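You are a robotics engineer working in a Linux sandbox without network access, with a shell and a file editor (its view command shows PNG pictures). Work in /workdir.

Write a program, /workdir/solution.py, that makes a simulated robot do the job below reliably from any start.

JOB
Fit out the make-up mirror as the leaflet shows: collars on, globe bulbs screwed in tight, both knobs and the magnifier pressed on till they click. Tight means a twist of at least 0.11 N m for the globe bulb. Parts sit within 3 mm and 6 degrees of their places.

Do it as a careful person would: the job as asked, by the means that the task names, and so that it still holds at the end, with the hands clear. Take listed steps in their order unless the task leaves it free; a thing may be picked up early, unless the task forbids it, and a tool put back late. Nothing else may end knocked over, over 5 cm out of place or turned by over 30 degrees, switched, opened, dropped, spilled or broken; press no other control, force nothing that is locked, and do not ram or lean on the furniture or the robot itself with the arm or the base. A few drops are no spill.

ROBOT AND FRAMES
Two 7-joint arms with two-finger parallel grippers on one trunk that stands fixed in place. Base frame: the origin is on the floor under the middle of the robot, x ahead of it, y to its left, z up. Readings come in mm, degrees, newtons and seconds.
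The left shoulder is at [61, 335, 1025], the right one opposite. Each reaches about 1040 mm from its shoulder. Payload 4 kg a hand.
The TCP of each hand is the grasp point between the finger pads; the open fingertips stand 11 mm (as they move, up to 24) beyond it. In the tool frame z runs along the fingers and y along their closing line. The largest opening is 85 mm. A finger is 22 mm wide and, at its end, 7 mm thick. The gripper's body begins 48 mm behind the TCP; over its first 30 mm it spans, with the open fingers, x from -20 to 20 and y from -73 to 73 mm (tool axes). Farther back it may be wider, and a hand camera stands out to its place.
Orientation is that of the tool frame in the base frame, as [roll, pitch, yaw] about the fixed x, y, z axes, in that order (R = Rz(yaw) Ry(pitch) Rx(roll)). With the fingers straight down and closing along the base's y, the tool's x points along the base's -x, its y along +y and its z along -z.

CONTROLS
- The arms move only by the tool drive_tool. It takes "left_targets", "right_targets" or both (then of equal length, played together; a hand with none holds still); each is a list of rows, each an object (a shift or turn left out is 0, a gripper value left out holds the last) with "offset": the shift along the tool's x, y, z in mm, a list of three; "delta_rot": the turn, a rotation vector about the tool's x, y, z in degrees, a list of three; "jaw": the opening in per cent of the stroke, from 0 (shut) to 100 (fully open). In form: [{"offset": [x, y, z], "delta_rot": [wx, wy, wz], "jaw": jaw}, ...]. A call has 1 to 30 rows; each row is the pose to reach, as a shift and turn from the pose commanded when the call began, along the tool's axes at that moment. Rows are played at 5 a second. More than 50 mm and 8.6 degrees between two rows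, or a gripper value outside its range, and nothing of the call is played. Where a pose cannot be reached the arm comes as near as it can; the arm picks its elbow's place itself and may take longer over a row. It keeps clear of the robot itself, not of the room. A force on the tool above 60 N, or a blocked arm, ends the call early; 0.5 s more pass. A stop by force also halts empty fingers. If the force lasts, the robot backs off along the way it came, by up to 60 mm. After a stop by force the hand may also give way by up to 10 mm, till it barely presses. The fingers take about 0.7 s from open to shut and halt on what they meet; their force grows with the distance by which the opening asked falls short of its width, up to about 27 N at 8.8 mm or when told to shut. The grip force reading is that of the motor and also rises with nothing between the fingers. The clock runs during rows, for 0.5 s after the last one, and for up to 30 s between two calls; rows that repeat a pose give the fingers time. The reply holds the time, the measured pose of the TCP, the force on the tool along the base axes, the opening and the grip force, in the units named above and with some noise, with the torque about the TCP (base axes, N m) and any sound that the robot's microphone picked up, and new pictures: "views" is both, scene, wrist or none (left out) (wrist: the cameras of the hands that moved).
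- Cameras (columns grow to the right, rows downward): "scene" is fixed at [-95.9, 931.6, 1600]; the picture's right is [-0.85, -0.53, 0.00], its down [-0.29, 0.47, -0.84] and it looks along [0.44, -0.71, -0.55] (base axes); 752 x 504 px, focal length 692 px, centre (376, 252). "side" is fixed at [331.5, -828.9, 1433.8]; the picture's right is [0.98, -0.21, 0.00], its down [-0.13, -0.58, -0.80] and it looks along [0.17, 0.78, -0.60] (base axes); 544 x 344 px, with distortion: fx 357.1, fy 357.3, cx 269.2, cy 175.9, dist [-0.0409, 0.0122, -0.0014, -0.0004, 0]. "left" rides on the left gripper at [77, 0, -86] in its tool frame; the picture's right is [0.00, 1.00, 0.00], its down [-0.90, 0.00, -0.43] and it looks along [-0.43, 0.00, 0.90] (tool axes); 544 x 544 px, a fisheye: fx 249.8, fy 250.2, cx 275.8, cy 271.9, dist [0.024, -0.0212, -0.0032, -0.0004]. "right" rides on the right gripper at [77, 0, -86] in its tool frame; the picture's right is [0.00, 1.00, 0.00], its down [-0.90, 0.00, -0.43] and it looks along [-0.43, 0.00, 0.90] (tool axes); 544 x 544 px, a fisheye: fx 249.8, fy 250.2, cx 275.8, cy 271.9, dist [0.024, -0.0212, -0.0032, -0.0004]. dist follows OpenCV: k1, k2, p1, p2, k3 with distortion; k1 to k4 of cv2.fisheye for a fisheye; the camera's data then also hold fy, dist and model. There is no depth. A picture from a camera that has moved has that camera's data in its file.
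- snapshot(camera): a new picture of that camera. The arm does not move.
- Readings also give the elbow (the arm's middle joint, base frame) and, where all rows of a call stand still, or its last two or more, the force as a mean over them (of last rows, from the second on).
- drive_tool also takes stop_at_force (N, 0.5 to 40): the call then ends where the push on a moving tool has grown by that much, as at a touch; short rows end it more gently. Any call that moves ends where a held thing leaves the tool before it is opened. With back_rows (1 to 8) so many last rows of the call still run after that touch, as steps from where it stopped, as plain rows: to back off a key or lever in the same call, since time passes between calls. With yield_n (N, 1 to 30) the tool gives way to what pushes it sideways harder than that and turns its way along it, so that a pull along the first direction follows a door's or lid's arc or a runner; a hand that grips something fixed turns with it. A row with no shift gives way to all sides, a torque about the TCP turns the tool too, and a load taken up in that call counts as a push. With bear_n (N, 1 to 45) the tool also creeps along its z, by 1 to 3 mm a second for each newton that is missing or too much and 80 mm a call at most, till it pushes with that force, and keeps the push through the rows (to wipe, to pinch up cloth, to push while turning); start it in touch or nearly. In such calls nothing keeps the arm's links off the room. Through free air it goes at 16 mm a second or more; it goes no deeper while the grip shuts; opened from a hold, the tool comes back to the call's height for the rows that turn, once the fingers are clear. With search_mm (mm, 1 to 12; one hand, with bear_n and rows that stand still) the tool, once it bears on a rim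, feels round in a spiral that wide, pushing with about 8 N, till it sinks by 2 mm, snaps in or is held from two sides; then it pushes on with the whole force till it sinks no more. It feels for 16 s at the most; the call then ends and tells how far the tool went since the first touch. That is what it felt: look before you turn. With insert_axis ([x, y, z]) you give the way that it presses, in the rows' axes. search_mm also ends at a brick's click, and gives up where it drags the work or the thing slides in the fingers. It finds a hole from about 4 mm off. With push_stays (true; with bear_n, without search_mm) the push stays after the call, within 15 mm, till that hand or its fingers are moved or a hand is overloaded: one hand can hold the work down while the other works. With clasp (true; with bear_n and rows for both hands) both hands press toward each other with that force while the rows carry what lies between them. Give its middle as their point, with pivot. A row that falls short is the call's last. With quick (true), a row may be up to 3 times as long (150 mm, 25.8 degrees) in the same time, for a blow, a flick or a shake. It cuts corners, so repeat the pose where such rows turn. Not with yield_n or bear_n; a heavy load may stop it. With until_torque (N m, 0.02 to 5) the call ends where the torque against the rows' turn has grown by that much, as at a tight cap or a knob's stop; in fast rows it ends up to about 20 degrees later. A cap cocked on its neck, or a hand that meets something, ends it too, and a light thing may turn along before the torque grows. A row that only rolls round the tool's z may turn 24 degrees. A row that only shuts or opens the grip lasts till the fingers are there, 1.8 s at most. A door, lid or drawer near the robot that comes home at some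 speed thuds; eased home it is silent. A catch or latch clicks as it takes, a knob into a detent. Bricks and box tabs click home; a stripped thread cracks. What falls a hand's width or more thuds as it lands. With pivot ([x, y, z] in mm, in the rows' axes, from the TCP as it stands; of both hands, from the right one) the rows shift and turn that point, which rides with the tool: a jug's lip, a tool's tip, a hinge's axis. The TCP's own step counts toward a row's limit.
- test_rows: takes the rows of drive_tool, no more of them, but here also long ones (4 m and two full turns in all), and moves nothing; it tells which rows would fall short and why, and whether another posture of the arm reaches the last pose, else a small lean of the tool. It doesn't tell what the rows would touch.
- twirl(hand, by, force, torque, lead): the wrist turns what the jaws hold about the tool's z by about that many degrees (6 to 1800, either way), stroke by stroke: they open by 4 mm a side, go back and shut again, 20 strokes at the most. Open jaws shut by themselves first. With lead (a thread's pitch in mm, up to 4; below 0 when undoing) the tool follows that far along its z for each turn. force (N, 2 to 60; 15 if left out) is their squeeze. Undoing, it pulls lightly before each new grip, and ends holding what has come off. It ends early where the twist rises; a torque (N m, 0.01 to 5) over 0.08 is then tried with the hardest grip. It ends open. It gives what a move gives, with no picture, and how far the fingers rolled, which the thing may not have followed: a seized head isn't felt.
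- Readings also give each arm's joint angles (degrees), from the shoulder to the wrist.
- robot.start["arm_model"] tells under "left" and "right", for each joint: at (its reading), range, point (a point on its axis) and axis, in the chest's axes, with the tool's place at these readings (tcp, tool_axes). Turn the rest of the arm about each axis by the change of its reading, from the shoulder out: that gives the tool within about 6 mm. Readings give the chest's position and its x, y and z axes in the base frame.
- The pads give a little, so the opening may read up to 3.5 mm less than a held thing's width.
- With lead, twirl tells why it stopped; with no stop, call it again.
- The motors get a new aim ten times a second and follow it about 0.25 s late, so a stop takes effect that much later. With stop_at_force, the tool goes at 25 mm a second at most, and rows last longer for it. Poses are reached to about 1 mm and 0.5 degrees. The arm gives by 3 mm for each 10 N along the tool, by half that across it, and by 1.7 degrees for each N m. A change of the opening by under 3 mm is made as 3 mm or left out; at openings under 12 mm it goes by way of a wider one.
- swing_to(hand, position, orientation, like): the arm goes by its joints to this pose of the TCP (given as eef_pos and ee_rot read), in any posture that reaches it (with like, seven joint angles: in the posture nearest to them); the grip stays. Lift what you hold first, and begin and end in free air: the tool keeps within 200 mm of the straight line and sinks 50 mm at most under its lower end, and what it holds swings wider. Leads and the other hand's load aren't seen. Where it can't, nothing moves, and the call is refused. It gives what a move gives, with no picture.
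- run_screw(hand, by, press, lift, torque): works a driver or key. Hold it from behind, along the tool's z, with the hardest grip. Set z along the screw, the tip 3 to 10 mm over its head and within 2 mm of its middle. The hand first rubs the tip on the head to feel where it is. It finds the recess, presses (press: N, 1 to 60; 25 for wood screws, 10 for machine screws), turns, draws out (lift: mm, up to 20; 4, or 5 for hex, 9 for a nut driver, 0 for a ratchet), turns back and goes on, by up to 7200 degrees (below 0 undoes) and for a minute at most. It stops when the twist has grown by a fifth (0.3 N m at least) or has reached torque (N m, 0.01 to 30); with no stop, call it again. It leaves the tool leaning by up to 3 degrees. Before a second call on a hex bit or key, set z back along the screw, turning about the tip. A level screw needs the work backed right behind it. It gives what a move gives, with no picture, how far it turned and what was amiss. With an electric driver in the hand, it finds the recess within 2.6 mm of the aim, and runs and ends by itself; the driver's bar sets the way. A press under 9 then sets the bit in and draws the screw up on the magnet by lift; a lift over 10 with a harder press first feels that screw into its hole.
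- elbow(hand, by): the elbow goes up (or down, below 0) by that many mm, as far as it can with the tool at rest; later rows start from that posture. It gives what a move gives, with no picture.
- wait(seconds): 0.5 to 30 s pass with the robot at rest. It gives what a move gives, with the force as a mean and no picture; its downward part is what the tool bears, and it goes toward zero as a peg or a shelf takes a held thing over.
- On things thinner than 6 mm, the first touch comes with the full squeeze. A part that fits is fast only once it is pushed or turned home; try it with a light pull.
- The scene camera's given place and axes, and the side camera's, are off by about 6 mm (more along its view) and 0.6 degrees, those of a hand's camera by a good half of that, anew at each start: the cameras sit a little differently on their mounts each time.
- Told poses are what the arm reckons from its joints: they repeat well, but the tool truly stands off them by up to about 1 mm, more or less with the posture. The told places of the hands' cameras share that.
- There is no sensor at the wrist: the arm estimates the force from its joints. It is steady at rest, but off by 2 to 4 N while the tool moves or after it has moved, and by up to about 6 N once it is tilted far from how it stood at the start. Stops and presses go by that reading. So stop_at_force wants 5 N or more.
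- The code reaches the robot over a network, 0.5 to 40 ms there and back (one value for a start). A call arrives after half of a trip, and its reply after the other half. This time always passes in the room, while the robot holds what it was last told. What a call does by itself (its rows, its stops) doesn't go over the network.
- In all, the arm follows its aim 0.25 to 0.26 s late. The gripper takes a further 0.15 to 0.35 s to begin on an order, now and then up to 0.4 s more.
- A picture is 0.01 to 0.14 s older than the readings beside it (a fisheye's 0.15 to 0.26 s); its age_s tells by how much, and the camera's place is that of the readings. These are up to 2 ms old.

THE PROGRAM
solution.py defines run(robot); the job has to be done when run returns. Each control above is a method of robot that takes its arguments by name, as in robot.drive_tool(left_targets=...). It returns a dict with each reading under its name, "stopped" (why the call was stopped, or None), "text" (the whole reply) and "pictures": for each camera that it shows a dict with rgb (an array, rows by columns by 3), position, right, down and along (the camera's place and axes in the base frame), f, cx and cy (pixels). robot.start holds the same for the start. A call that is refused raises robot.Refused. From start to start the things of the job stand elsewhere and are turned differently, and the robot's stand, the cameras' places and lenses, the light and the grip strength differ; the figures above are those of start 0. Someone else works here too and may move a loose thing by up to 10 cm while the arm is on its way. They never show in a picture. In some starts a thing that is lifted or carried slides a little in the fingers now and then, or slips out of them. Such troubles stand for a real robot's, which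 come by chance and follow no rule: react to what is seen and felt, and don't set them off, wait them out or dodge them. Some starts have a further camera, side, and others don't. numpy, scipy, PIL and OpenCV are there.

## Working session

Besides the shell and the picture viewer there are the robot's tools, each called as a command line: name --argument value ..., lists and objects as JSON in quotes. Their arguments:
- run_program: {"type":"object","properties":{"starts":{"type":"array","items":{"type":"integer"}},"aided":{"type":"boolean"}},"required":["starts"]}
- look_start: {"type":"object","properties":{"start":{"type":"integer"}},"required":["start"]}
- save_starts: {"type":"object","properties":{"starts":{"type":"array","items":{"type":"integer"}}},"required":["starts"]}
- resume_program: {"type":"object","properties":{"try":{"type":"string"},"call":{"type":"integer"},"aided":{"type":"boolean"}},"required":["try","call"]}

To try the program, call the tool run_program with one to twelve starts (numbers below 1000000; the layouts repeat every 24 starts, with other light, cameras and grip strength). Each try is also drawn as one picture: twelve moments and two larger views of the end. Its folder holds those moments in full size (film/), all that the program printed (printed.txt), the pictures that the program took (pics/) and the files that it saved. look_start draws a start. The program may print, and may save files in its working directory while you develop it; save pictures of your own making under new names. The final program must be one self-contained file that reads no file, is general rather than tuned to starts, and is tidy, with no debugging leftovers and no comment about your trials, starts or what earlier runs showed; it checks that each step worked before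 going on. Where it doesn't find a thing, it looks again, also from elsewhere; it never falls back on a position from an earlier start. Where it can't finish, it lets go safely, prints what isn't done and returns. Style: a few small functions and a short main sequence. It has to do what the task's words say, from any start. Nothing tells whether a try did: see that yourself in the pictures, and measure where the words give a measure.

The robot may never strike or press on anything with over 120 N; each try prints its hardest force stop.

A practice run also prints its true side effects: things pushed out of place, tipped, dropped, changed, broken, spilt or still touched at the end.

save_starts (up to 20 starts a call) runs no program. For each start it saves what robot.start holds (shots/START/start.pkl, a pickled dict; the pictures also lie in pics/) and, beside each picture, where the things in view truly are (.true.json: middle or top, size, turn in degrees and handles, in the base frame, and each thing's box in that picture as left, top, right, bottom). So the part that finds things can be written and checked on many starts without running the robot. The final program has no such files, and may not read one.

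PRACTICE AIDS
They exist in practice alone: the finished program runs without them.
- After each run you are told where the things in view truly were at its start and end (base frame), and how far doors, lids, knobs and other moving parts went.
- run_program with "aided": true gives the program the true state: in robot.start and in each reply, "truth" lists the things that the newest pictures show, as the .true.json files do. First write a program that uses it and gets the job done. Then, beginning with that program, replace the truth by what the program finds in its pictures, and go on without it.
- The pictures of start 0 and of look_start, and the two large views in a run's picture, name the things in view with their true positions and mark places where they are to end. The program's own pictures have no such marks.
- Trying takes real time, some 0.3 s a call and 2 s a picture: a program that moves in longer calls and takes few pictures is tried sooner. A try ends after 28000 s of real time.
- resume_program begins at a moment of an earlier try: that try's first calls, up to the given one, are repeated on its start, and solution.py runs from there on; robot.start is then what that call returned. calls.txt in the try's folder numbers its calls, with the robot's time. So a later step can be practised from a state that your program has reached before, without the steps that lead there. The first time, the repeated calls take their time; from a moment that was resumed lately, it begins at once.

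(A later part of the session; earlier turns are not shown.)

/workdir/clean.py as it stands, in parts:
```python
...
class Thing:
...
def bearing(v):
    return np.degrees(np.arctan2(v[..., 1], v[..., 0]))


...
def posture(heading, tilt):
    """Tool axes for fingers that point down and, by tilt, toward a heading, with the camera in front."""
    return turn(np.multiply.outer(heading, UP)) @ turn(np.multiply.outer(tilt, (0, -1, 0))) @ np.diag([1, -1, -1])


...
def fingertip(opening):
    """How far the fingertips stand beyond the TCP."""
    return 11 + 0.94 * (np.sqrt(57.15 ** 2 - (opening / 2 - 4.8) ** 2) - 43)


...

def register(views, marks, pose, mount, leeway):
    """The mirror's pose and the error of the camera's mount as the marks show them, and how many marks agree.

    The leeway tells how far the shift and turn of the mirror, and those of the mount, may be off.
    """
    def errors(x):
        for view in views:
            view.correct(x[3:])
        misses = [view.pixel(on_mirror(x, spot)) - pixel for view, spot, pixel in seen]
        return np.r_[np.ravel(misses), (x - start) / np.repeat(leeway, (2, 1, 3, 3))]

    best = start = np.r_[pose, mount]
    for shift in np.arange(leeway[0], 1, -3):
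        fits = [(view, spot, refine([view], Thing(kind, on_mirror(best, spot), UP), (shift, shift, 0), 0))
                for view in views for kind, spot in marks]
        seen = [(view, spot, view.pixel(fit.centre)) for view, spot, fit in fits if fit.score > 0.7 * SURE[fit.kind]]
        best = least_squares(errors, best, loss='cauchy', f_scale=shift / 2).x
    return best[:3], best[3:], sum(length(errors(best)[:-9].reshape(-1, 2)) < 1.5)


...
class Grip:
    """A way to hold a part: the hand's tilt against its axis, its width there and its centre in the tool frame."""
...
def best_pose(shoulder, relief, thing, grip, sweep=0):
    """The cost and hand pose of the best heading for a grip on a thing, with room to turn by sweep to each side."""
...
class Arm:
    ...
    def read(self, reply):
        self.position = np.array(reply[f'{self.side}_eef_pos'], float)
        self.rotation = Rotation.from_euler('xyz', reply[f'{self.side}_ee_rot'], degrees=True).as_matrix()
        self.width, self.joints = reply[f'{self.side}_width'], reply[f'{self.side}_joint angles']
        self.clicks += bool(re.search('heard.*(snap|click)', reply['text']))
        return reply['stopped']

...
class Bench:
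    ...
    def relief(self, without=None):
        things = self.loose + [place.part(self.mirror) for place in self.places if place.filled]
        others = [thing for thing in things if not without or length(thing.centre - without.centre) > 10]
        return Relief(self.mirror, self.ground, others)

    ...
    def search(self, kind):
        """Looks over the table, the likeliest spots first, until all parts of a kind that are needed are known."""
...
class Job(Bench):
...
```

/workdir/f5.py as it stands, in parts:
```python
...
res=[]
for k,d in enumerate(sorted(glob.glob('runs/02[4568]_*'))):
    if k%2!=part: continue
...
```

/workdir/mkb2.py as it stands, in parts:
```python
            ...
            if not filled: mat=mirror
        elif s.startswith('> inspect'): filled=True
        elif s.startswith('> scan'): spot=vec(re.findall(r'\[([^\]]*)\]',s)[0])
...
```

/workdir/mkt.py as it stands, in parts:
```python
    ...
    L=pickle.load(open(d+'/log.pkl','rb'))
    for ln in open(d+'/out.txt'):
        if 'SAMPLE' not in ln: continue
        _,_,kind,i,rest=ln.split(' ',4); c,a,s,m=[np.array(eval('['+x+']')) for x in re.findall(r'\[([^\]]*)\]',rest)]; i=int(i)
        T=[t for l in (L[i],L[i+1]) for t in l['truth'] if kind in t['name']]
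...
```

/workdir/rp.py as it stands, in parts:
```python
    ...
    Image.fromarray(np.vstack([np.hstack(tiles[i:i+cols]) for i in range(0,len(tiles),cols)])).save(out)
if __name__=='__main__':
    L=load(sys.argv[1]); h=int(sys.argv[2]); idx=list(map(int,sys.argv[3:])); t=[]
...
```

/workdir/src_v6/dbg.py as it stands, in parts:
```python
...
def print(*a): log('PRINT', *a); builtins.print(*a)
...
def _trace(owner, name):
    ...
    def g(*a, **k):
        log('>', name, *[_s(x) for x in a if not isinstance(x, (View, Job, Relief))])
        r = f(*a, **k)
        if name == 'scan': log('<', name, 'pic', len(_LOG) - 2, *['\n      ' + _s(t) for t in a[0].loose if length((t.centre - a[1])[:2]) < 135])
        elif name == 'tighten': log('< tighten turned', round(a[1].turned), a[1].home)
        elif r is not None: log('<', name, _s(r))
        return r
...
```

View /workdir/v/a.png

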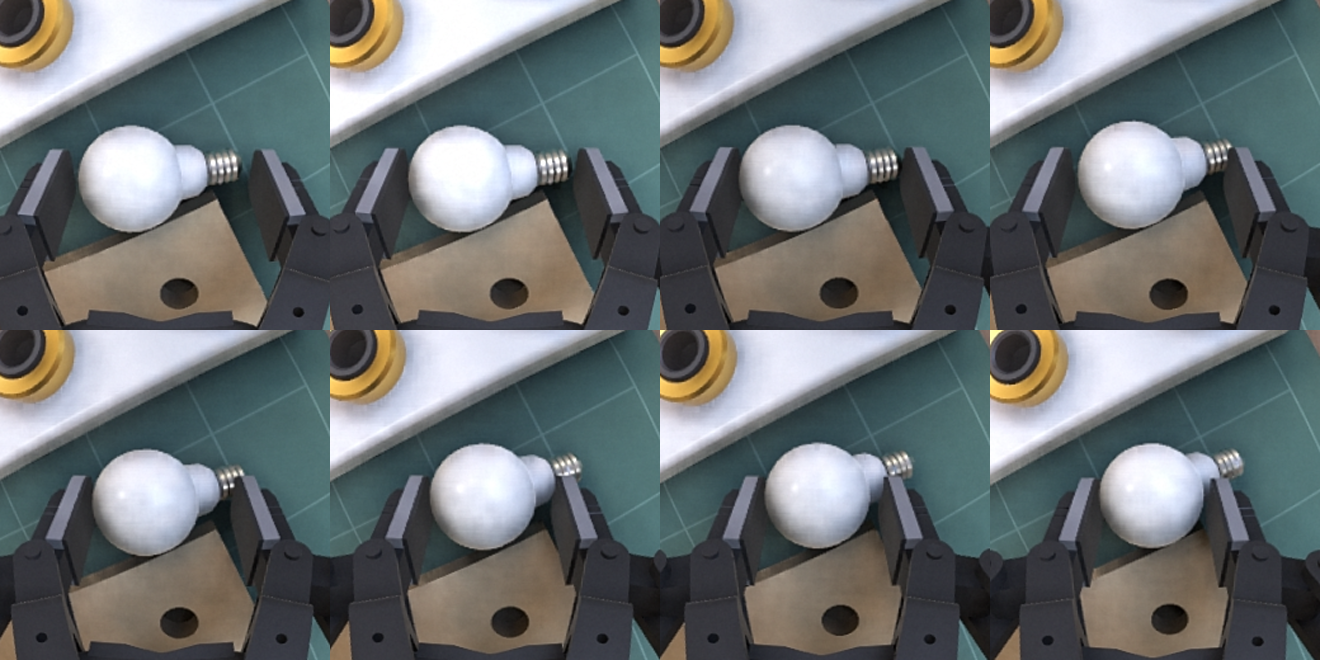

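```bash
cd /workdir && cat > gp1.py <<'E'
from rp import *
import re
class R: start={f'{s}_{k}':v for s in ('left','right') for k,v in (('eef_pos',[0,0,0]),('ee_rot',[0,0,0]),('width',0),('joint angles',[0]*7))}|{'text':'','stopped':None}
vec=lambda s: np.array([float(x) for x in s.split()])
def bulb(c,t,a): return Thing('bulb',np.array(c,float),-posture(a,-t)[:,2])
def cases():
    out=[]
    for d in sorted(glob.glob('runs/02[4568]_*')+glob.glob('runs/035_*')):
        mirror=mat=None; filled=False; done=0
        for l in open(d+'/out.txt'):
            if 'register' in l:
                mirror=vec(re.findall(r'\[([^\]]*)\]',l)[2]); mat=mat if filled else mirror
            filled|='> inspect' in l
            if '< tighten' in l: done+=1
            m=re.search(r'> pick \(<bulb \[([^\]]*)\] tilt (\d+) az (-?\d+).*?<grip tilt (-?\d+) w (\d+)',l)
            if m and m[5]!='40': out.append((d[14:],mirror,mat,done,bulb(vec(m[1]),int(m[2]),int(m[3]))))
    n,m,t,k,_=out[-2]; out.append((n+'end',m,t,5,bulb((780.4,-268.7,825),72,180)))
    return out
def job(mirror,mat,done,t):
    j=Job(R); j.mirror,j.mat=mirror,mat; j.loose=[t]
    for p in j.places[:9+done]: p.filled=p.home=True; p.turned=900
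    return j
if __name__=='__main__':
  for n,mirror,mat,done,t in cases():
    j=job(mirror,mat,done,t); rel=j.relief(t); out={}
    for name,(w,al,roll,aside) in dict(e=(62,12,90,0),ep=(62,12,90,6),em=(62,12,90,-6),e78=(60,11,78,0),e102=(60,11,102,0),base=(13,40,0,0),g22=(40,0,22,0),gm22=(40,0,-22,0),g35=(40,0,35,0),gm35=(40,0,-35,0),g50=(42,0,50,0),gm50=(42,0,-50,0)).items():
        for tilt in (-90,-78,78,90)+((-110,-65,-50,50,65,110) if al==0 else ()):
            for depth in (8,6.5,5,3.5,2):
                g=Grip(tilt,w,(aside,0,fingertip(w)-depth),0,roll); g=replace(g,centre=g.centre+g.axis*(al,al,43 if al else 0))
                if best_pose(j.right.shoulder,rel,t,g)[0]<np.inf:
                    if depth>out.get(name,(0,0))[0]: out[name]=(depth,tilt)
                    break
    print(n,done,t.centre[:2].round(),round(bearing(t.axis)),' '.join(f'{k}:{v[0]}@{v[1]}' for k,v in out.items()),flush=True)
E
python gp1.py
```

```text
217 0 [ 678. -257.] 6 e:8@-78 ep:8@-78 em:8@-78 e78:8@-78 e102:8@-78 base:6.5@78 gm50:6.5@65
219 0 [ 753. -266.] 159 e:6.5@-78 ep:8@-78 em:8@78 e78:8@-90 e102:6.5@78 g50:6.5@-65
223 0 [ 629. -161.] 35 e:6.5@-90 ep:8@-90 em:8@90 e102:8@-90 base:8@90 gm22:8@110 gm35:8@-90 gm50:8@-90
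224 0 [ 512. -203.] -8 e:6.5@-78 ep:6.5@-78 em:6.5@-78 e78:6.5@-78 e102:6.5@-78 base:6.5@78
225 0 [ 662. -113.] 38 ep:8@-90 em:8@90 e102:6.5@-90 base:6.5@90 gm22:8@110 gm35:8@-90 gm50:8@-90
236 0 [ 685. -212.] 42 ep:5@-90 em:5@90 e102:3.5@-90 base:3.5@90 gm22:8@-110 gm35:8@-90 gm50:8@-90
237 0 [ 688. -260.] 6 e:8@-78 ep:8@-78 em:8@-78 e78:8@-78 e102:8@-78 base:6.5@78 gm50:8@90
10009 5 [ 679. -257.] 6 e:6.5@-78 ep:8@-78 em:8@-78 e78:8@-78 e102:8@-78 base:6.5@78 gm50:6.5@78
2001 5 [ 663. -113.] 38 base:6.5@90 gm22:8@110 gm35:8@-110 gm50:8@-110
9008 5 [ 512. -204.] -9 e:6.5@-78 ep:6.5@-78 em:6.5@-78 e78:6.5@-78 e102:6.5@-90 base:3.5@78
20000 5 [ 511. -204.] -9 e:6.5@-78 ep:6.5@-78 em:6.5@-78 e78:6.5@-78 e102:6.5@-90 base:6.5@78 g50:3.5@-90
20001 5 [ 663. -112.] 38 base:6.5@90 gm22:8@110 gm35:8@-110 gm50:8@-110
20012 4 [ 685. -213.] 42 ep:5@-90 em:5@90 e102:3.5@-90 base:3.5@90 gm22:8@-90 gm35:8@-90 gm50:8@-90
20013 4 [ 689. -260.] 6 e:8@-78 ep:8@-78 em:8@-78 e78:8@-78 e102:8@-90 base:8@78 gm50:6.5@78
20017 5 [ 679. -257.] 7 e:8@-78 ep:8@-78 em:8@-78 e78:8@-90 e102:8@-90 base:8@78 gm50:6.5@78
20019 3 [ 752. -267.] 159 e:6.5@-78 ep:8@-78 em:8@78 e78:8@-90 e102:6.5@78 g50:8@-65
20019 3 [ 767. -266.] -160 gm22:2@-65 gm35:8@-65 gm50:8@-78
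20023 5 [ 630. -162.] 35 e:6.5@-90 ep:6.5@-90 em:6.5@90 e102:6.5@-90 base:6.5@90 gm22:5@90 gm35:8@-90 gm50:8@-90
20019end 5 [ 780. -269.] 180 gm35:8@-65 gm50:8@-65
```

```bash
cd /workdir; cat mk.sh; wc -l src/*.py; cat src/p3_plan.py
```

```text
#!/bin/bash
cd /workdir; cat src/p[1-9]_*.py > clean.py
if [ "$1" = final ]; then cp clean.py solution.py; else cat clean.py src/dbg.py $@ > solution.py; fi
python -m pyflakes clean.py 2>/dev/null; python -c "import clean"; wc -l clean.py
   88 src/dbg.py
  297 src/p1_see.py
   96 src/p2_find.py
  163 src/p3_plan.py
  122 src/p4_arm.py
  401 src/p5_job.py
   10 src/x1.py
 1177 total


# ---------------------------------------------------------------- planning

@dataclass
class Grip:
    """A way to hold a part: the hand's tilt against its axis, its width there and its centre in the tool frame."""
    tilt: float
    width: float
    centre: np.ndarray
    cost: float
    roll: float = 0.0

    def rotation(self, heading):
        return posture(heading, self.tilt) @ turn(self.roll * UP)

    @property
    def axis(self):
        return UP @ self.rotation(0)

    @property
    def opening(self):
        return self.width + 12


def rim_grips(kind):
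    """Grips on a flat part's rim, with the fingertips' lowest corners at some depth under its top."""
    (radius, half), grips = SIZES[kind], []
    for tilt, depth in product(range(10, 80, 5), (11, 9, 7)):
        corner = 11 * min(1, tilt / 45)
        sunk = depth - half - (11 - corner) * np.sin(np.radians(tilt))
        centre = (-corner, 0, fingertip(2 * radius)) + sunk * (posture(0, tilt).T @ UP)
        grips.append(Grip(tilt, 2 * radius, centre, (11 - depth) / 3 + (tilt / 40) ** 2))
    return grips


def presses(kind):
    """Ways to set the shut fingers on the middle of a flat part's top."""
    return [Grip(tilt, 0, (-11, 0, fingertip(0)) - SIZES[kind][1] * (posture(0, tilt).T @ UP), (tilt / 20) ** 2)
            for tilt in range(10, 60, 5)]


def globe_grips(least, most, depths=(9, 5, 2)):
    """Grips on a globe, with the fingertips at some depth past its middle."""
    return [Grip(tilt, 40, (fingertip(40) - depth) * UP, (tilt / 45) ** 2 + (9 - depth) ** 2 / 14)
            for tilt in range(least, most + 1, 5) for depth in depths]


def plain_grips(kind):
    """Grips by which a part can go straight to its place."""
    return globe_grips(-65, 65) if kind == 'bulb' else rim_grips(kind)


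def turning_grips():
    """Grips for screwing a bulb in: the more upright the hand, the less the arm has to swing."""
    return [replace(grip, cost=6 * grip.cost) for grip in globe_grips(0, 45, (9, 5))]


def gap_grips():
    """Grips for a bulb that lies in a narrow gap: on its two ends, across its base, or askew on its globe."""
    ways = [(62, 12, 90, 0), (13, 40, 0, 0), (62, 12, 90, 6), (62, 12, 90, -6), (40, 0, 22, 0), (40, 0, -22, 0),
            (60, 11, 78, 0), (60, 11, 102, 0)]
    grips = []
    for tilt, (rank, (width, along, roll, aside)) in product((-90, -78, 78, 90), enumerate(ways)):
        grip = Grip(tilt, width, (aside, 0, fingertip(width) - 5), rank, roll)
        grips.append(replace(grip, centre=grip.centre + along * grip.axis))
    return grips


def detour_grips(kind):
    """Sets of grips for shifting a thing that lies on its side, the best set first."""
    if kind == 'bulb':
        return globe_grips(-130, 130), globe_grips(-130, 130, [0]), gap_grips()
    radius, half = SIZES[kind]
    ways = [(tilt, 2 * radius, 0) for tilt in (70, 90, 110)] + [(90, 2 * half, 90)]
    return [[Grip(side * tilt, width, (fingertip(width) - 6) * UP, abs(tilt - 90) / 20, roll)
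             for tilt, width, roll in ways for side in (1, -1)]]


def body_points(kind, centre, axis):
    """Points on a part's surface."""
    if kind == 'bulb':
        rays = unit(np.array([ray for ray in product((-1, 0, 1), repeat=3) if any(ray)]))
        return np.vstack([centre + along * axis + radius * rays for along, radius in BALLS])
    radius, half = SIZES[kind]
    return np.vstack([centre - half * axis + share * radius * circle(axis, axis)[0] for share in (0.5, 1)])


class Relief:
    """A height map of all that the hand has to keep off, once with a narrow and once with a wide margin."""

    def __init__(self, pose, ground, things):
        grid = grid_around(pose, 700, 2)
        self.corner = grid[0, 0, :2]
        x, y, _ = np.moveaxis(from_mirror(pose, grid), -1, 0)
        leaflet = np.where(abs(y) < 215, np.minimum(MAT + 1.8 * (x - 145), 1080), 0)
        top = np.max([ground(grid), leaflet, np.where(abs(y) > 620, 920, 0)], 0)
        knolls = [(on_mirror(pose, spot), radius, 0) for spot, radius in FIXTURES]
        for thing in things:
            if thing.kind == 'bulb':
                knolls += [(thing.centre + along * thing.axis, radius, 1) for along, radius in BALLS]
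            else:
                radius, half = SIZES[thing.kind]
                knolls.append((thing.centre + (half + radius * length(thing.axis[:2])) * UP, radius, 0))
        for centre, radius, dome in knolls:
            window = tuple(slice(max(k - 17, 0), max(k + 17, 0)) for k in self.cell(centre))
            inside = radius ** 2 - length((grid[window] - centre)[..., :2]) ** 2
            top[window] = np.maximum(top[window], (inside > 0) * (centre[2] + dome * np.sqrt(abs(inside))))
        self.maps = [cv2.dilate(top, cv2.getStructuringElement(cv2.MORPH_ELLIPSE, (n, n))) for n in (3, 9)]

    def cell(self, points):
        return np.clip(((points[..., :2] - self.corner) / 2).round().astype(int), 0, 700)

    def floor(self, spot):
        """The height of the bare table or mat round a spot, or None if there is anything else."""
        around = spot + np.vstack([radius * circle(UP, UP)[0] for radius in (15, 30, 45)])
        heights = self.maps[0][tuple(self.cell(around).T)]
        return heights[0] if heights.max() == heights.min() <= MAT else None

    def gaps(self, positions, rotations, points):
        """The least height of tool points over the narrow and the wide map, for each of many hand poses."""
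        placed = positions[:, None] + points @ np.swapaxes(rotations, 1, 2)
        i, j = np.moveaxis(self.cell(placed), -1, 0)
        lowered = placed[..., 2] - 0.03 * np.maximum(-points[:, 2], 0)
        return [(lowered - top[i, j]).min(1) for top in self.maps]


def strain(shoulder, positions, rotations):
    """How awkward hand poses are for an arm with its elbow up; infinite where they are out of its reach."""
    wrist = positions - 309.5 * rotations[..., 2] - shoulder
    span, lifted = length(wrist), length(wrist + 60 * UP)
    crook = np.degrees(np.arccos(np.clip((314 ** 2 + span ** 2 - 421 ** 2) / (628 * span), -1, 1)))
    m = np.swapaxes(posture(bearing(wrist), 180 - angle(wrist, UP) - crook), 1, 2) @ rotations
    bend = angle(m[..., 2], UP)
    twist = np.degrees(np.arctan2(m[:, 1, 0] - m[:, 0, 1], m[:, 0, 0] + m[:, 1, 1]))
    cost = (twist / 70) ** 2 + (bend / 100) ** 4 + np.maximum(lifted - 670, 0) / 25
    return np.where((lifted < 722) & (span > 300) & (bend < 100) & (abs(twist) < 125), cost, np.inf)


def best_pose(shoulder, relief, thing, grip, sweep=0):
    """The cost and hand pose of the best heading for a grip on a thing, with room to turn by sweep to each side."""
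    rotations = turn(swing(UP, thing.axis)) @ grip.rotation(np.arange(0, 360, 10))
    positions = thing.centre - rotations @ grip.centre
    cost = strain(shoulder, positions, rotations)
    near = np.isfinite(cost)
    points = np.vstack(hand_boxes(grip.opening) + hand_boxes(grip.width)[:2])
    narrow, wide = relief.gaps(positions[near], rotations[near], points)
    cost[near] += np.where(narrow > 0.8, np.clip(-wide / 2, 0, 3), np.inf)
    cost = maximum_filter1d(cost, 1 + 2 * (sweep // 10), mode='wrap')
    k = cost.argmin()
    return cost[k], (positions[k], rotations[k])


def plan_move(shoulder, relief, thing, goal, grips, sweep):
    """The best grip for taking a thing to a goal, with the hand's poses at both ends, or None."""
    best, plan = np.inf, None
    for grip in sorted(grips, key=lambda g: g.cost):
        if grip.cost < best:
            pick_cost, pick = best_pose(shoulder, relief, thing, grip, sweep)
            put_cost, put = best_pose(shoulder, relief, goal, grip, sweep) if pick_cost < best else (np.inf, None)
            if grip.cost + pick_cost + put_cost < best:
                best, plan = grip.cost + pick_cost + put_cost, (grip, pick, put)
    return plan
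```

```bash
cd /workdir; cat src/p4_arm.py src/p5_job.py
```

```text
# ---------------------------------------------------------------- moving

class Arm:
    def __init__(self, robot, side):
        self.robot, self.side = robot, side
        self.sign = 1 if side == 'left' else -1
        self.shoulder = np.array([61, 335 * self.sign, 1025])
        self.mount = np.zeros(6)
        self.parked, self.clicks = False, 0
        self.read(robot.start)

    def read(self, reply):
        self.position = np.array(reply[f'{self.side}_eef_pos'], float)
        self.rotation = Rotation.from_euler('xyz', reply[f'{self.side}_ee_rot'], degrees=True).as_matrix()
        self.width, self.joints = reply[f'{self.side}_width'], reply[f'{self.side}_joint angles']
        self.clicks += bool(re.search('heard.*(snap|click)', reply['text']))
        return reply['stopped']

    def call(self, control, **arguments):
        """Runs one of the robot's controls. Returns why it stopped early, if it did."""
        self.parked = False
        try:
            return self.read(control(**arguments))
        except self.robot.Refused as refusal:
            raise Trouble(refusal) from None

    def drive(self, rows, **options):
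        return self.call(self.robot.drive_tool, **{f'{self.side}_targets': rows}, **options)

    def jaw(self, opening):
        self.drive([{'jaw': min(opening / 0.85, 100)}])

    def line(self, start, end, step=45):
        """Poses along a straight line. The hand leans over directly and rolls the way round that the wrist allows."""
        ends = []
        for position, rotation in (start, end):
            lean, ahead = swing(-UP, rotation[:, 2]), bearing(position - self.shoulder)
            yaw = bearing(turn(-lean) @ rotation[:, 0])
            ends.append(np.r_[position, lean, ahead + (yaw - ahead + 180) % 360 - 180])
        change = ends[1] - ends[0]
        count = int(max(length(change[:3]) / step, length(change[3:]) / 7)) + 1
        return [(x[:3], turn(x[3:6]) @ posture(x[6], 0)) for x in np.linspace(*ends, count + 1)[1:]]

    def follow(self, poses, **options):
        for k in range(0, len(poses), 22):
            rows = [{'offset': ((position - self.position) @ self.rotation).tolist(),
                     'delta_rot': turn_vector(self.rotation.T @ rotation).tolist()}
                    for position, rotation in poses[k:k + 22]]
            stopped = self.drive(rows, **options)
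            if stopped:
                return stopped

    def miss(self, position, rotation):
        """How far the hand is from a pose, in mm or degrees."""
        return max(length(position - self.position), length(turn_vector(self.rotation.T @ rotation)))

    def go(self, position, rotation=None, within=5):
        """A straight move through free air, which has to arrive."""
        goal = position, self.rotation if rotation is None else rotation
        for near in (0.4, within, within):
            stopped = self.miss(*goal) > near and self.follow(self.line((self.position, self.rotation), goal) + [goal])
            if stopped:
                raise Trouble(f'the {self.side} hand was stopped ({stopped})')
        if self.miss(*goal) > max(within, 3):
            raise Trouble(f'the {self.side} hand did not reach its pose')

    def lower(self, depth, force):
        """Goes gently down, until the hand meets the force. Tells whether it did."""
        poses = [(self.position - share * depth * UP, self.rotation) for share in np.linspace(0.05, 1, 20)]
        return bool(self.follow(poses, stop_at_force=force))

    def take(self, position, rotation):
        """Comes down to a pose with open fingers, and shuts them."""
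        self.go(position + 25 * UP, rotation, within=1.2)
        if self.lower(self.position[2] - position[2], 10) and self.position[2] > position[2] + 2:
            raise Trouble('the fingers met something on their way down')
        self.jaw(0)

    def let_go(self):
        self.jaw(self.width + 12)
        self.go(self.position + 45 * UP)

    def cross(self, relief, position, rotation, load=None):
        """Goes up and across to above a pose, as low as the hand and its load clear everything."""
        points = np.vstack(hand_boxes(self.width) + ([] if load is None else [load]))
        for height in max(self.position[2], position[2]) + np.arange(0, 200, 4):
            start, end = np.r_[self.position[:2], height], np.r_[position[:2], height]
            poses = self.line((start, self.rotation), (end, rotation), step=8)
            if relief.gaps(*map(np.array, zip(*poses)), points)[1].min() > (15 if load is None else 8):
                break
        self.go(start)
        self.go(end, rotation)

    def travel(self, relief, position, rotation, load=None, within=5):
        self.cross(relief, position, rotation, load)
        self.go(position, rotation, within)

    def park(self):
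        """Swings the empty hand to its own side, with the arm in its easiest posture."""
        if not self.parked:
            if self.position[2] < 990:
                self.go(np.r_[self.position[:2] - 50 * unit(self.position - self.shoulder)[:2], 1000], within=30)
            self.call(self.robot.swing_to, hand=self.side, position=[450, 430 * self.sign, 1030],
                      orientation=[180, -15, 0], like=[-17, 10, 0, 105, 0, 50, 17 * self.sign])
            self.parked = True

    def look(self):
        self.drive([{}])
        picture = self.robot.snapshot(camera=self.side)['pictures'][self.side]
        return View(picture, self.mount, self.position, self.rotation, self.width)

    def viewpoint(self, spot, aside=0, roll=0, dip=0):
        """A hand pose from which the camera sees a spot, dip degrees from the fingers' direction."""
        for tilt in range(15, 65, 5):
            rotation = posture(bearing(spot - self.shoulder), tilt) @ turn(roll * UP)
            position = spot - rotation @ (230 * turn((0, -dip, 0)) @ UP + (77, aside, -86))
            position[2] = max(position[2], 935)
            if strain(self.shoulder, position[None], rotation[None])[0] < np.inf:
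                break
        return position, rotation


# ---------------------------------------------------------------- keeping track

class Bench:
    """What is known of the mirror and the parts, and the looking that keeps it up to date."""

    def __init__(self, robot):
        self.arms = self.left, self.right = Arm(robot, 'left'), Arm(robot, 'right')
        self.places = [Place(kind, spot) for kind, spots in PLACES.items() for spot in spots]
        self.mirror = self.mat = None
        self.loose, self.unseen, self.tried = [], list(SPOTS), []
        self.mishaps, self.troubled = 0, set()

    def ground(self, points):
        """The height of the mirror, tray, mat or table at these points."""
        tops = [(self.mirror, (0, 0), (135, 150), FRAME), (self.mat, (-40, -270), (93, 62), TRAY),
                (self.mat, (-2, 0), (156, 400), MAT)]
        return np.max([np.where((abs(from_mirror(pose, points)[..., :2] - middle) < half).all(-1), top, TABLE)
                       for pose, middle, half, top in tops], 0)

    def parts(self, kind):
        return [thing for thing in self.loose if thing.kind == kind]

    def doubt(self, thing):
        """Grows by one for every two tries that were made in vain on a thing at this spot."""
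        return sum(length(thing.centre - centre) < 20 for centre in self.tried) // 2

    def relief(self, without=None):
        things = self.loose + [place.part(self.mirror) for place in self.places if place.filled]
        others = [thing for thing in things if not without or length(thing.centre - without.centre) > 10]
        return Relief(self.mirror, self.ground, others)

    def marks(self):
        """The topmost thing at each spot of the mirror, to see its pose by."""
        tops = {spot: ('socket', (*spot, FRAME + 8)) for spot in SOCKETS}
        tops.update({place.spot[:2]: (place.kind, place.spot) for place in self.places if place.home})
        return list(tops.values())

    def use(self, arm):
        """Gets the other arm out of the way, and this one out of a twisted posture."""
        self.arms[arm is self.left].park()
        if abs(arm.joints[2]) > 70 or abs(arm.joints[4]) > 110:
            arm.park()

    def settle(self, mirror):
        """Notes the mirror's pose. Until the work on it begins, that also tells where the mat and the tray are."""
        self.mirror = mirror
        if not self.places[0].filled:
            self.mat = mirror

    def find_mirror(self):
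        """Finds the mirror and, on its marks, the true mounts of both hand cameras."""
        for x, y in ((500, 0), (500, 200), (500, -150), (380, 0), (620, 0)):
            self.use(self.left)
            self.left.park()
            self.left.go(np.array([x, y, 1050]), posture(-15, 30), within=30)
            self.settle(locate_mirror(self.left.look(), self.marks()))
            if self.calibrate(self.right) and self.calibrate(self.left):
                return
        raise Trouble('the mirror was not found')

    def overview(self, arm, roll=0):
        """A picture of the whole mirror."""
        self.use(arm)
        arm.jaw(85)
        arm.travel(self.relief(), *arm.viewpoint(on_mirror(self.mirror, (20, 0, 845)), 0, roll, 13), within=30)
        return arm.look()

    def calibrate(self, arm):
        """Fits the mirror's pose and, the first time, the camera's mount. Tells whether enough marks agree."""
        views = [self.overview(arm, roll * arm.sign) for roll in (70, 0, -70)]
        leeway = (8, 8, 0.01, 0.001) if arm.mount.any() else (8, 8, 12, 1)
        mirror, mount, count = register(views, self.marks(), self.mirror, arm.mount, leeway)
        if count >= 10:
            self.settle(mirror)
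            arm.mount = mount
        return count >= 10

    def track(self, arm, view):
        """Follows any small shift of the mirror in a picture. Returns how many marks were seen."""
        self.mirror, _, count = register([view], self.marks(), self.mirror, arm.mount, (2, 0.5, 0.01, 0.001))
        return count

    def inspect(self, arm, place):
        """Checks that the mirror has stayed, and that a flat part which has not clicked sits at its place."""
        view = self.overview(arm)
        if self.track(arm, view) < 3:
            raise Trouble('the mirror is not where it was')
        if not place.home and place.kind != 'bulb':
            seen = refine([view], place.part(self.mirror), (0.4, 0.4, 2), 0)
            place.filled = is_real([view], seen, self.ground, 0.7) and self.sits(seen, place)
            if not place.filled:
                raise Trouble(f'the {place.kind} is not at its place')

    def sits(self, thing, place):
        off = thing.centre - place.part(self.mirror).centre
        return thing.kind == place.kind and length(off[:2]) < 3 and abs(off[2]) < 3.5 and angle(thing.axis, UP) < 10

    def is_loose(self, thing):
        """False for what is only a fitted part, or a bare socket that looks like a knob."""
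        near = [place for place in self.places if length((place.part(self.mirror).centre - thing.centre)[:2]) < 20]
        return not near or any(place.kind == thing.kind and not place.filled for place in near)

    def scan(self, spot, reach=125):
        """Looks at a spot from two sides, others after a mishap, and renews what is known of the parts round it."""
        arm = self.left if spot[1] > 0 else self.right
        self.use(arm)
        arm.jaw(85)
        views, shift = [], RANDOM.uniform(-25, 25) * min(self.mishaps, 3)
        for pose in sorted((arm.viewpoint(spot, shift + aside) for aside in (-60, 60)), key=lambda p: arm.miss(*p)):
            arm.travel(self.relief(), *pose, within=30)
            views.append(arm.look())
        found = [thing for kind in SIZES for thing in find(views, kind, self.ground, spot, reach)]
        for kind in self.troubled.intersection(TOPPLING):
            found += find_toppled(views, kind, self.ground, spot, reach)
        found = [at_rest(views, thing, self.ground) for thing in distinct(found)]
        for place in self.places:
            place.filled = place.filled or any(self.sits(thing, place) for thing in found)
        found = [thing for thing in found if self.is_loose(thing)]
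        self.loose = found + [old for old in self.loose if length((old.centre - spot)[:2]) > reach - 15
                              and all(length(old.centre - new.centre) > 20 for new in found)]

    def search(self, kind):
        """Looks over the table, the likeliest spots first, until all parts of a kind that are needed are known."""
        likeliest = np.array([-30, -340 if kind == 'bulb' else 320, 820])
        self.unseen.sort(key=lambda spot: length(spot - likeliest))
        needed = sum(place.kind == kind and not place.filled for place in self.places)
        while self.unseen and sum(not self.doubt(thing) for thing in self.parts(kind)) < needed:
            self.scan(on_mirror(self.mirror, self.unseen.pop(0)))
        if not self.parts(kind):
            raise Trouble(f'no loose {kind} was found')


# ---------------------------------------------------------------- the job

@dataclass
class Move:
    """The plan for taking a thing to a goal: by which arm and grip, from which hand pose to which."""
    thing: Thing
    goal: Thing
    arm: Arm
    grip: Grip
    pick: tuple
    put: tuple

    def load(self):
        return body_points(self.thing.kind, self.grip.centre, self.grip.axis)

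    def holds(self):
        return abs(self.arm.width - self.grip.width) < 4

    def check_grip(self):
        if not self.holds():
            raise Trouble(f'the {self.thing.kind} is not in the fingers')

    def slip(self, view):
        """How far a flat part is seen to have slid down in the fingers."""
        held = Thing(self.thing.kind, self.arm.position + self.arm.rotation @ self.grip.centre, UP)
        seen = refine([view], held, 2, 6)
        shift = seen.centre - held.centre
        return shift if seen.score > 0.8 * SURE[held.kind] and shift[2] < 0 and length(shift) > 2.5 else np.zeros(3)


class Job(Bench):
    carrying = None

    def plan(self, thing, goal, grips, sweep=0):
        """The best move by one of the grips, or None. After mishaps the less favoured grips get their chance."""
        grips = [replace(grip, cost=grip.cost + RANDOM.uniform(0, 2 * self.mishaps)) for grip in grips]
        relief = self.relief(thing)
        for arm in sorted(self.arms, key=lambda a: length(thing.centre - a.shoulder)):
            plan = plan_move(arm.shoulder, relief, thing, goal, grips, sweep)
            if plan:
                return Move(thing, goal, arm, *plan)

    def route(self, thing, goal):
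        move = self.plan(thing, goal, plain_grips(thing.kind))
        return self.detour(thing, goal) if not move and (thing.kind == 'bulb' or thing.axis[2] < 0.5) else move

    def resting_places(self, relief, kind, tilt):
        """Things as they would rest, at this tilt, on the bare spots of their own side of the table."""
        bulb_height = max(20.7, 43 * np.cos(np.radians(tilt)) + 6.5 * np.sin(np.radians(tilt)))
        height, side = (bulb_height, -1) if kind == 'bulb' else (SIZES[kind][0], 1)
        for heading, y, x in product((0, 45, -45, 90, -90, 135, 180), (480, 290, 530, 365), (-40, 10, 60, 110)):
            spot = on_mirror(self.mat, (x, side * y, 0))
            if relief.floor(spot):
                yield Thing(kind, spot + (relief.floor(spot) + height) * UP, -posture(heading, -tilt)[:, 2])

    def detour(self, thing, goal):
        """A move that lays a thing on a bare spot, turned so that it can be taken to its goal from there."""
        relief, kind = self.relief(thing), thing.kind
        arm = self.right if kind == 'bulb' else self.left
        tilt, onward = (77, globe_grips(40, 60)) if kind == 'bulb' else (90, rim_grips(kind))
        for grips in detour_grips(kind):
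            grips = [grip for grip in grips if best_pose(arm.shoulder, relief, thing, grip)[0] < np.inf]
            for lying in self.resting_places(relief, kind, tilt) if grips else ():
                move = self.plan(thing, lying, grips)
                if move and self.plan(lying, goal, onward):
                    return move

    def choose(self, goal):
        """The move of a freshly seen part toward a goal. Standing bulbs go first, which makes room for the rest."""
        def rank(thing):
            return (self.doubt(thing), thing.axis[2] < 0.9,
                    not self.plan(thing, goal, plain_grips(thing.kind)), length(thing.centre - goal.centre))

        for _ in range(8):
            self.search(goal.kind)
            part = min(self.parts(goal.kind), key=rank)
            self.tried.append(part.centre)
            self.scan(part.centre)
            for thing in self.parts(goal.kind):
                move = length(thing.centre - part.centre) < 20 and self.route(thing, goal)
                if move:
                    return move
        raise Trouble(f'no {goal.kind} lies where it can be gripped')

    def pick(self, move):
        """Takes hold of a loose thing, after a last look to see that it is still there."""
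        arm, thing, (position, rotation) = move.arm, move.thing, move.pick
        self.use(arm)
        arm.jaw(move.grip.opening)
        arm.travel(self.relief(), position + 45 * UP, rotation)
        seen = refine([arm.look()], thing, (1.5, 1.5, 0), 0)
        if seen.score < SURE[thing.kind] * 0.6 or length(seen.centre - thing.centre) > 3:
            raise Trouble(f'the {thing.kind} is no longer where it was')
        arm.take(position, rotation)
        move.check_grip()
        self.loose.remove(thing)
        self.tried = [centre for centre in self.tried if length(centre - thing.centre) > 20]
        self.carrying = move

    def set_down(self, move, pose, lying):
        """Puts the held thing down with the hand at this pose, and notes how it then lies."""
        move.arm.travel(self.relief(), pose[0] + 15 * UP, pose[1], move.load())
        move.arm.lower(17, 6)
        self.carrying = None
        self.loose.append(lying)
        move.arm.let_go()

    def line_up(self, move, place, height):
        """Brings the held part to a height over its place, after a look at both. Returns the hand's position there."""
        arm, grip, (position, rotation) = move.arm, move.grip, move.put
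        arm.cross(self.relief(), short_of(position + height * UP, rotation), rotation, move.load())
        view = arm.look()
        self.track(arm, view)
        move.check_grip()
        position = place.part(self.mirror).centre + height * UP - rotation @ grip.centre
        if place.kind != 'bulb':
            position -= move.slip(view)
        arm.travel(self.relief(), position, rotation, move.load(), within=1.2)
        return position

    def insert(self, move, place):
        """Lowers the held part into its place, feeling for the way in if need be, and pushes it home."""
        arm, (rim, force) = move.arm, FITS[place.kind]
        for _ in range(3):
            seat, clicks = self.line_up(move, place, rim + 4) - (rim + 4) * UP, arm.clicks
            arm.lower(rim + 6, 6)
            if arm.position[2] > seat[2] + 0.35 * rim:
                arm.drive([{}] * 10, bear_n=9, search_mm=5, insert_axis=(-UP @ arm.rotation).tolist())
            move.check_grip()
            off = arm.position - seat
            if -5 < off[2] < max(4, 0.4 * rim) and length(off[:2]) < 9 and arm.lower(5 + force, force):
                place.home = arm.clicks > clicks and place.kind in CLICKING
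                self.carrying, place.filled, place.turned = None, place.home or place.kind == 'bulb', 0
                return arm.let_go()
            arm.go(arm.position + 30 * UP)
        raise Trouble(f'the {place.kind} did not go in')

    def put_on(self, place):
        goal = place.part(self.mirror)
        move = self.choose(goal)
        self.pick(move)
        if move.goal is not goal:
            return self.set_down(move, move.put, move.goal)
        self.insert(move, place)
        self.inspect(move.arm, place)

    def press(self, place):
        """Presses with shut fingers on a part that has not clicked yet."""
        part = place.part(self.mirror)
        move = self.plan(part, part, presses(place.kind))
        if not move:
            raise Trouble(f'there is no room to press the {place.kind}')
        arm, clicks, (position, rotation) = move.arm, move.arm.clicks, move.put
        self.use(arm)
        arm.jaw(0)
        arm.travel(self.relief(), position + 10 * UP, rotation, within=1.2)
        firm = arm.lower(45, 35)
        height = arm.position[2] - position[2]
        place.filled = place.home = arm.clicks > clicks or (firm and abs(height) < 4)
        arm.let_go()
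        self.inspect(arm, place)

    def tighten(self, place):
        """Screws a bulb in by strokes round its own axis, until it is down and stops the hand twice in a row."""
        bulb = place.part(self.mirror)
        move = self.plan(bulb, bulb, turning_grips(), sweep=STROKE // 2)
        if not move:
            raise Trouble('there is no room to turn a bulb')
        arm, grip, (position, middle) = move.arm, move.grip, move.put

        def pose(progress):
            rotation = turn((STROKE / 2 - progress) * UP) @ middle
            return place.part(self.mirror).centre - rotation @ grip.centre, rotation

        self.use(arm)
        arm.jaw(grip.opening)
        arm.travel(self.relief(), short_of(position + 45 * UP, middle), middle)
        self.track(arm, arm.look())
        arm.travel(self.relief(), pose(0)[0] + 35 * UP, pose(0)[1])
        arm.take(*pose(0))
        stalls = 0
        for _ in range(25):
            place.filled = move.holds()
            move.check_grip()
            before = arm.rotation
            stopped = arm.follow([pose(p) for p in np.linspace(0, STROKE, 15)[1:]], until_torque=0.45)
            stroke = length(turn_vector(before.T @ arm.rotation))
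            place.turned += stroke
            stalls = stalls + 1 if stopped and stroke < 25 else 0
            place.home = stalls >= 2 and place.turned > 0.95 * 360 * THREAD / PITCH
            if place.home or stalls > 4:
                break
            arm.jaw(grip.opening)
            arm.follow([pose(p) for p in np.linspace(stroke, 0, int(stroke / 7) + 2)[1:]])
            arm.go(*pose(0))
            arm.jaw(0)
        arm.let_go()
        self.inspect(arm, place)

    def put_back(self, move):
        """Sets the held thing down where it came from or, if it is a bulb, on a bare spot."""
        relief = self.relief()
        for tilt in (77, 60, 45) if move.thing.kind == 'bulb' else ():
            for lying in self.resting_places(relief, 'bulb', tilt):
                cost, pose = best_pose(move.arm.shoulder, relief, lying, move.grip)
                if cost < 6:
                    return self.set_down(move, pose, lying)
        self.set_down(move, move.pick, move.thing)

    def free_hands(self):
        """Puts back what is still held and takes the hands away."""
        move = self.carrying
        if move:
            move.arm.jaw(0)
            if move.arm.width > 8:
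                self.put_back(move)
        self.carrying = None
        for arm in self.arms:
            if not arm.parked:
                arm.let_go()

    def recover(self, place):
        """After a mishap: frees the hands, then looks afresh at the mirror and at where the hands were."""
        spots = [np.r_[max(arm.position[0], self.mirror[0] - 110), arm.position[1], 825]
                 for arm in self.arms if not arm.parked]
        self.free_hands()
        self.unseen = list(SPOTS)
        self.troubled.add(place.kind)
        if not self.calibrate(self.right if place.kind == 'bulb' else self.left):
            self.find_mirror()
        for spot in spots + [place.part(self.mirror).centre]:
            self.scan(spot)

    def complete(self, place):
        """Works on a place until its part is home."""
        mishap, self.mishaps = None, 0
        for _ in range(10):
            try:
                if mishap:
                    self.recover(place)
                mishap = None
                if not place.filled:
                    self.put_on(place)
                if place.kind == 'collar':
                    place.home = place.filled
                elif place.filled and not place.home:
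                    (self.press if place.kind in CLICKING else self.tighten)(place)
                if place.home:
                    return
            except Trouble as trouble:
                mishap, self.mishaps = trouble, self.mishaps + 1
        raise mishap or Trouble(f'a {place.kind} does not go home')


def run(robot):
    job = Job(robot)
    try:
        job.find_mirror()
        for place in job.places:
            job.complete(place)
    except Trouble as trouble:
        print(f'Stopped: {trouble}. Not done:', ', '.join(place.kind for place in job.places if not place.home))
        with suppress(Trouble):
            job.free_hands()
    for arm in job.arms:
        with suppress(Trouble):
            arm.park()
```

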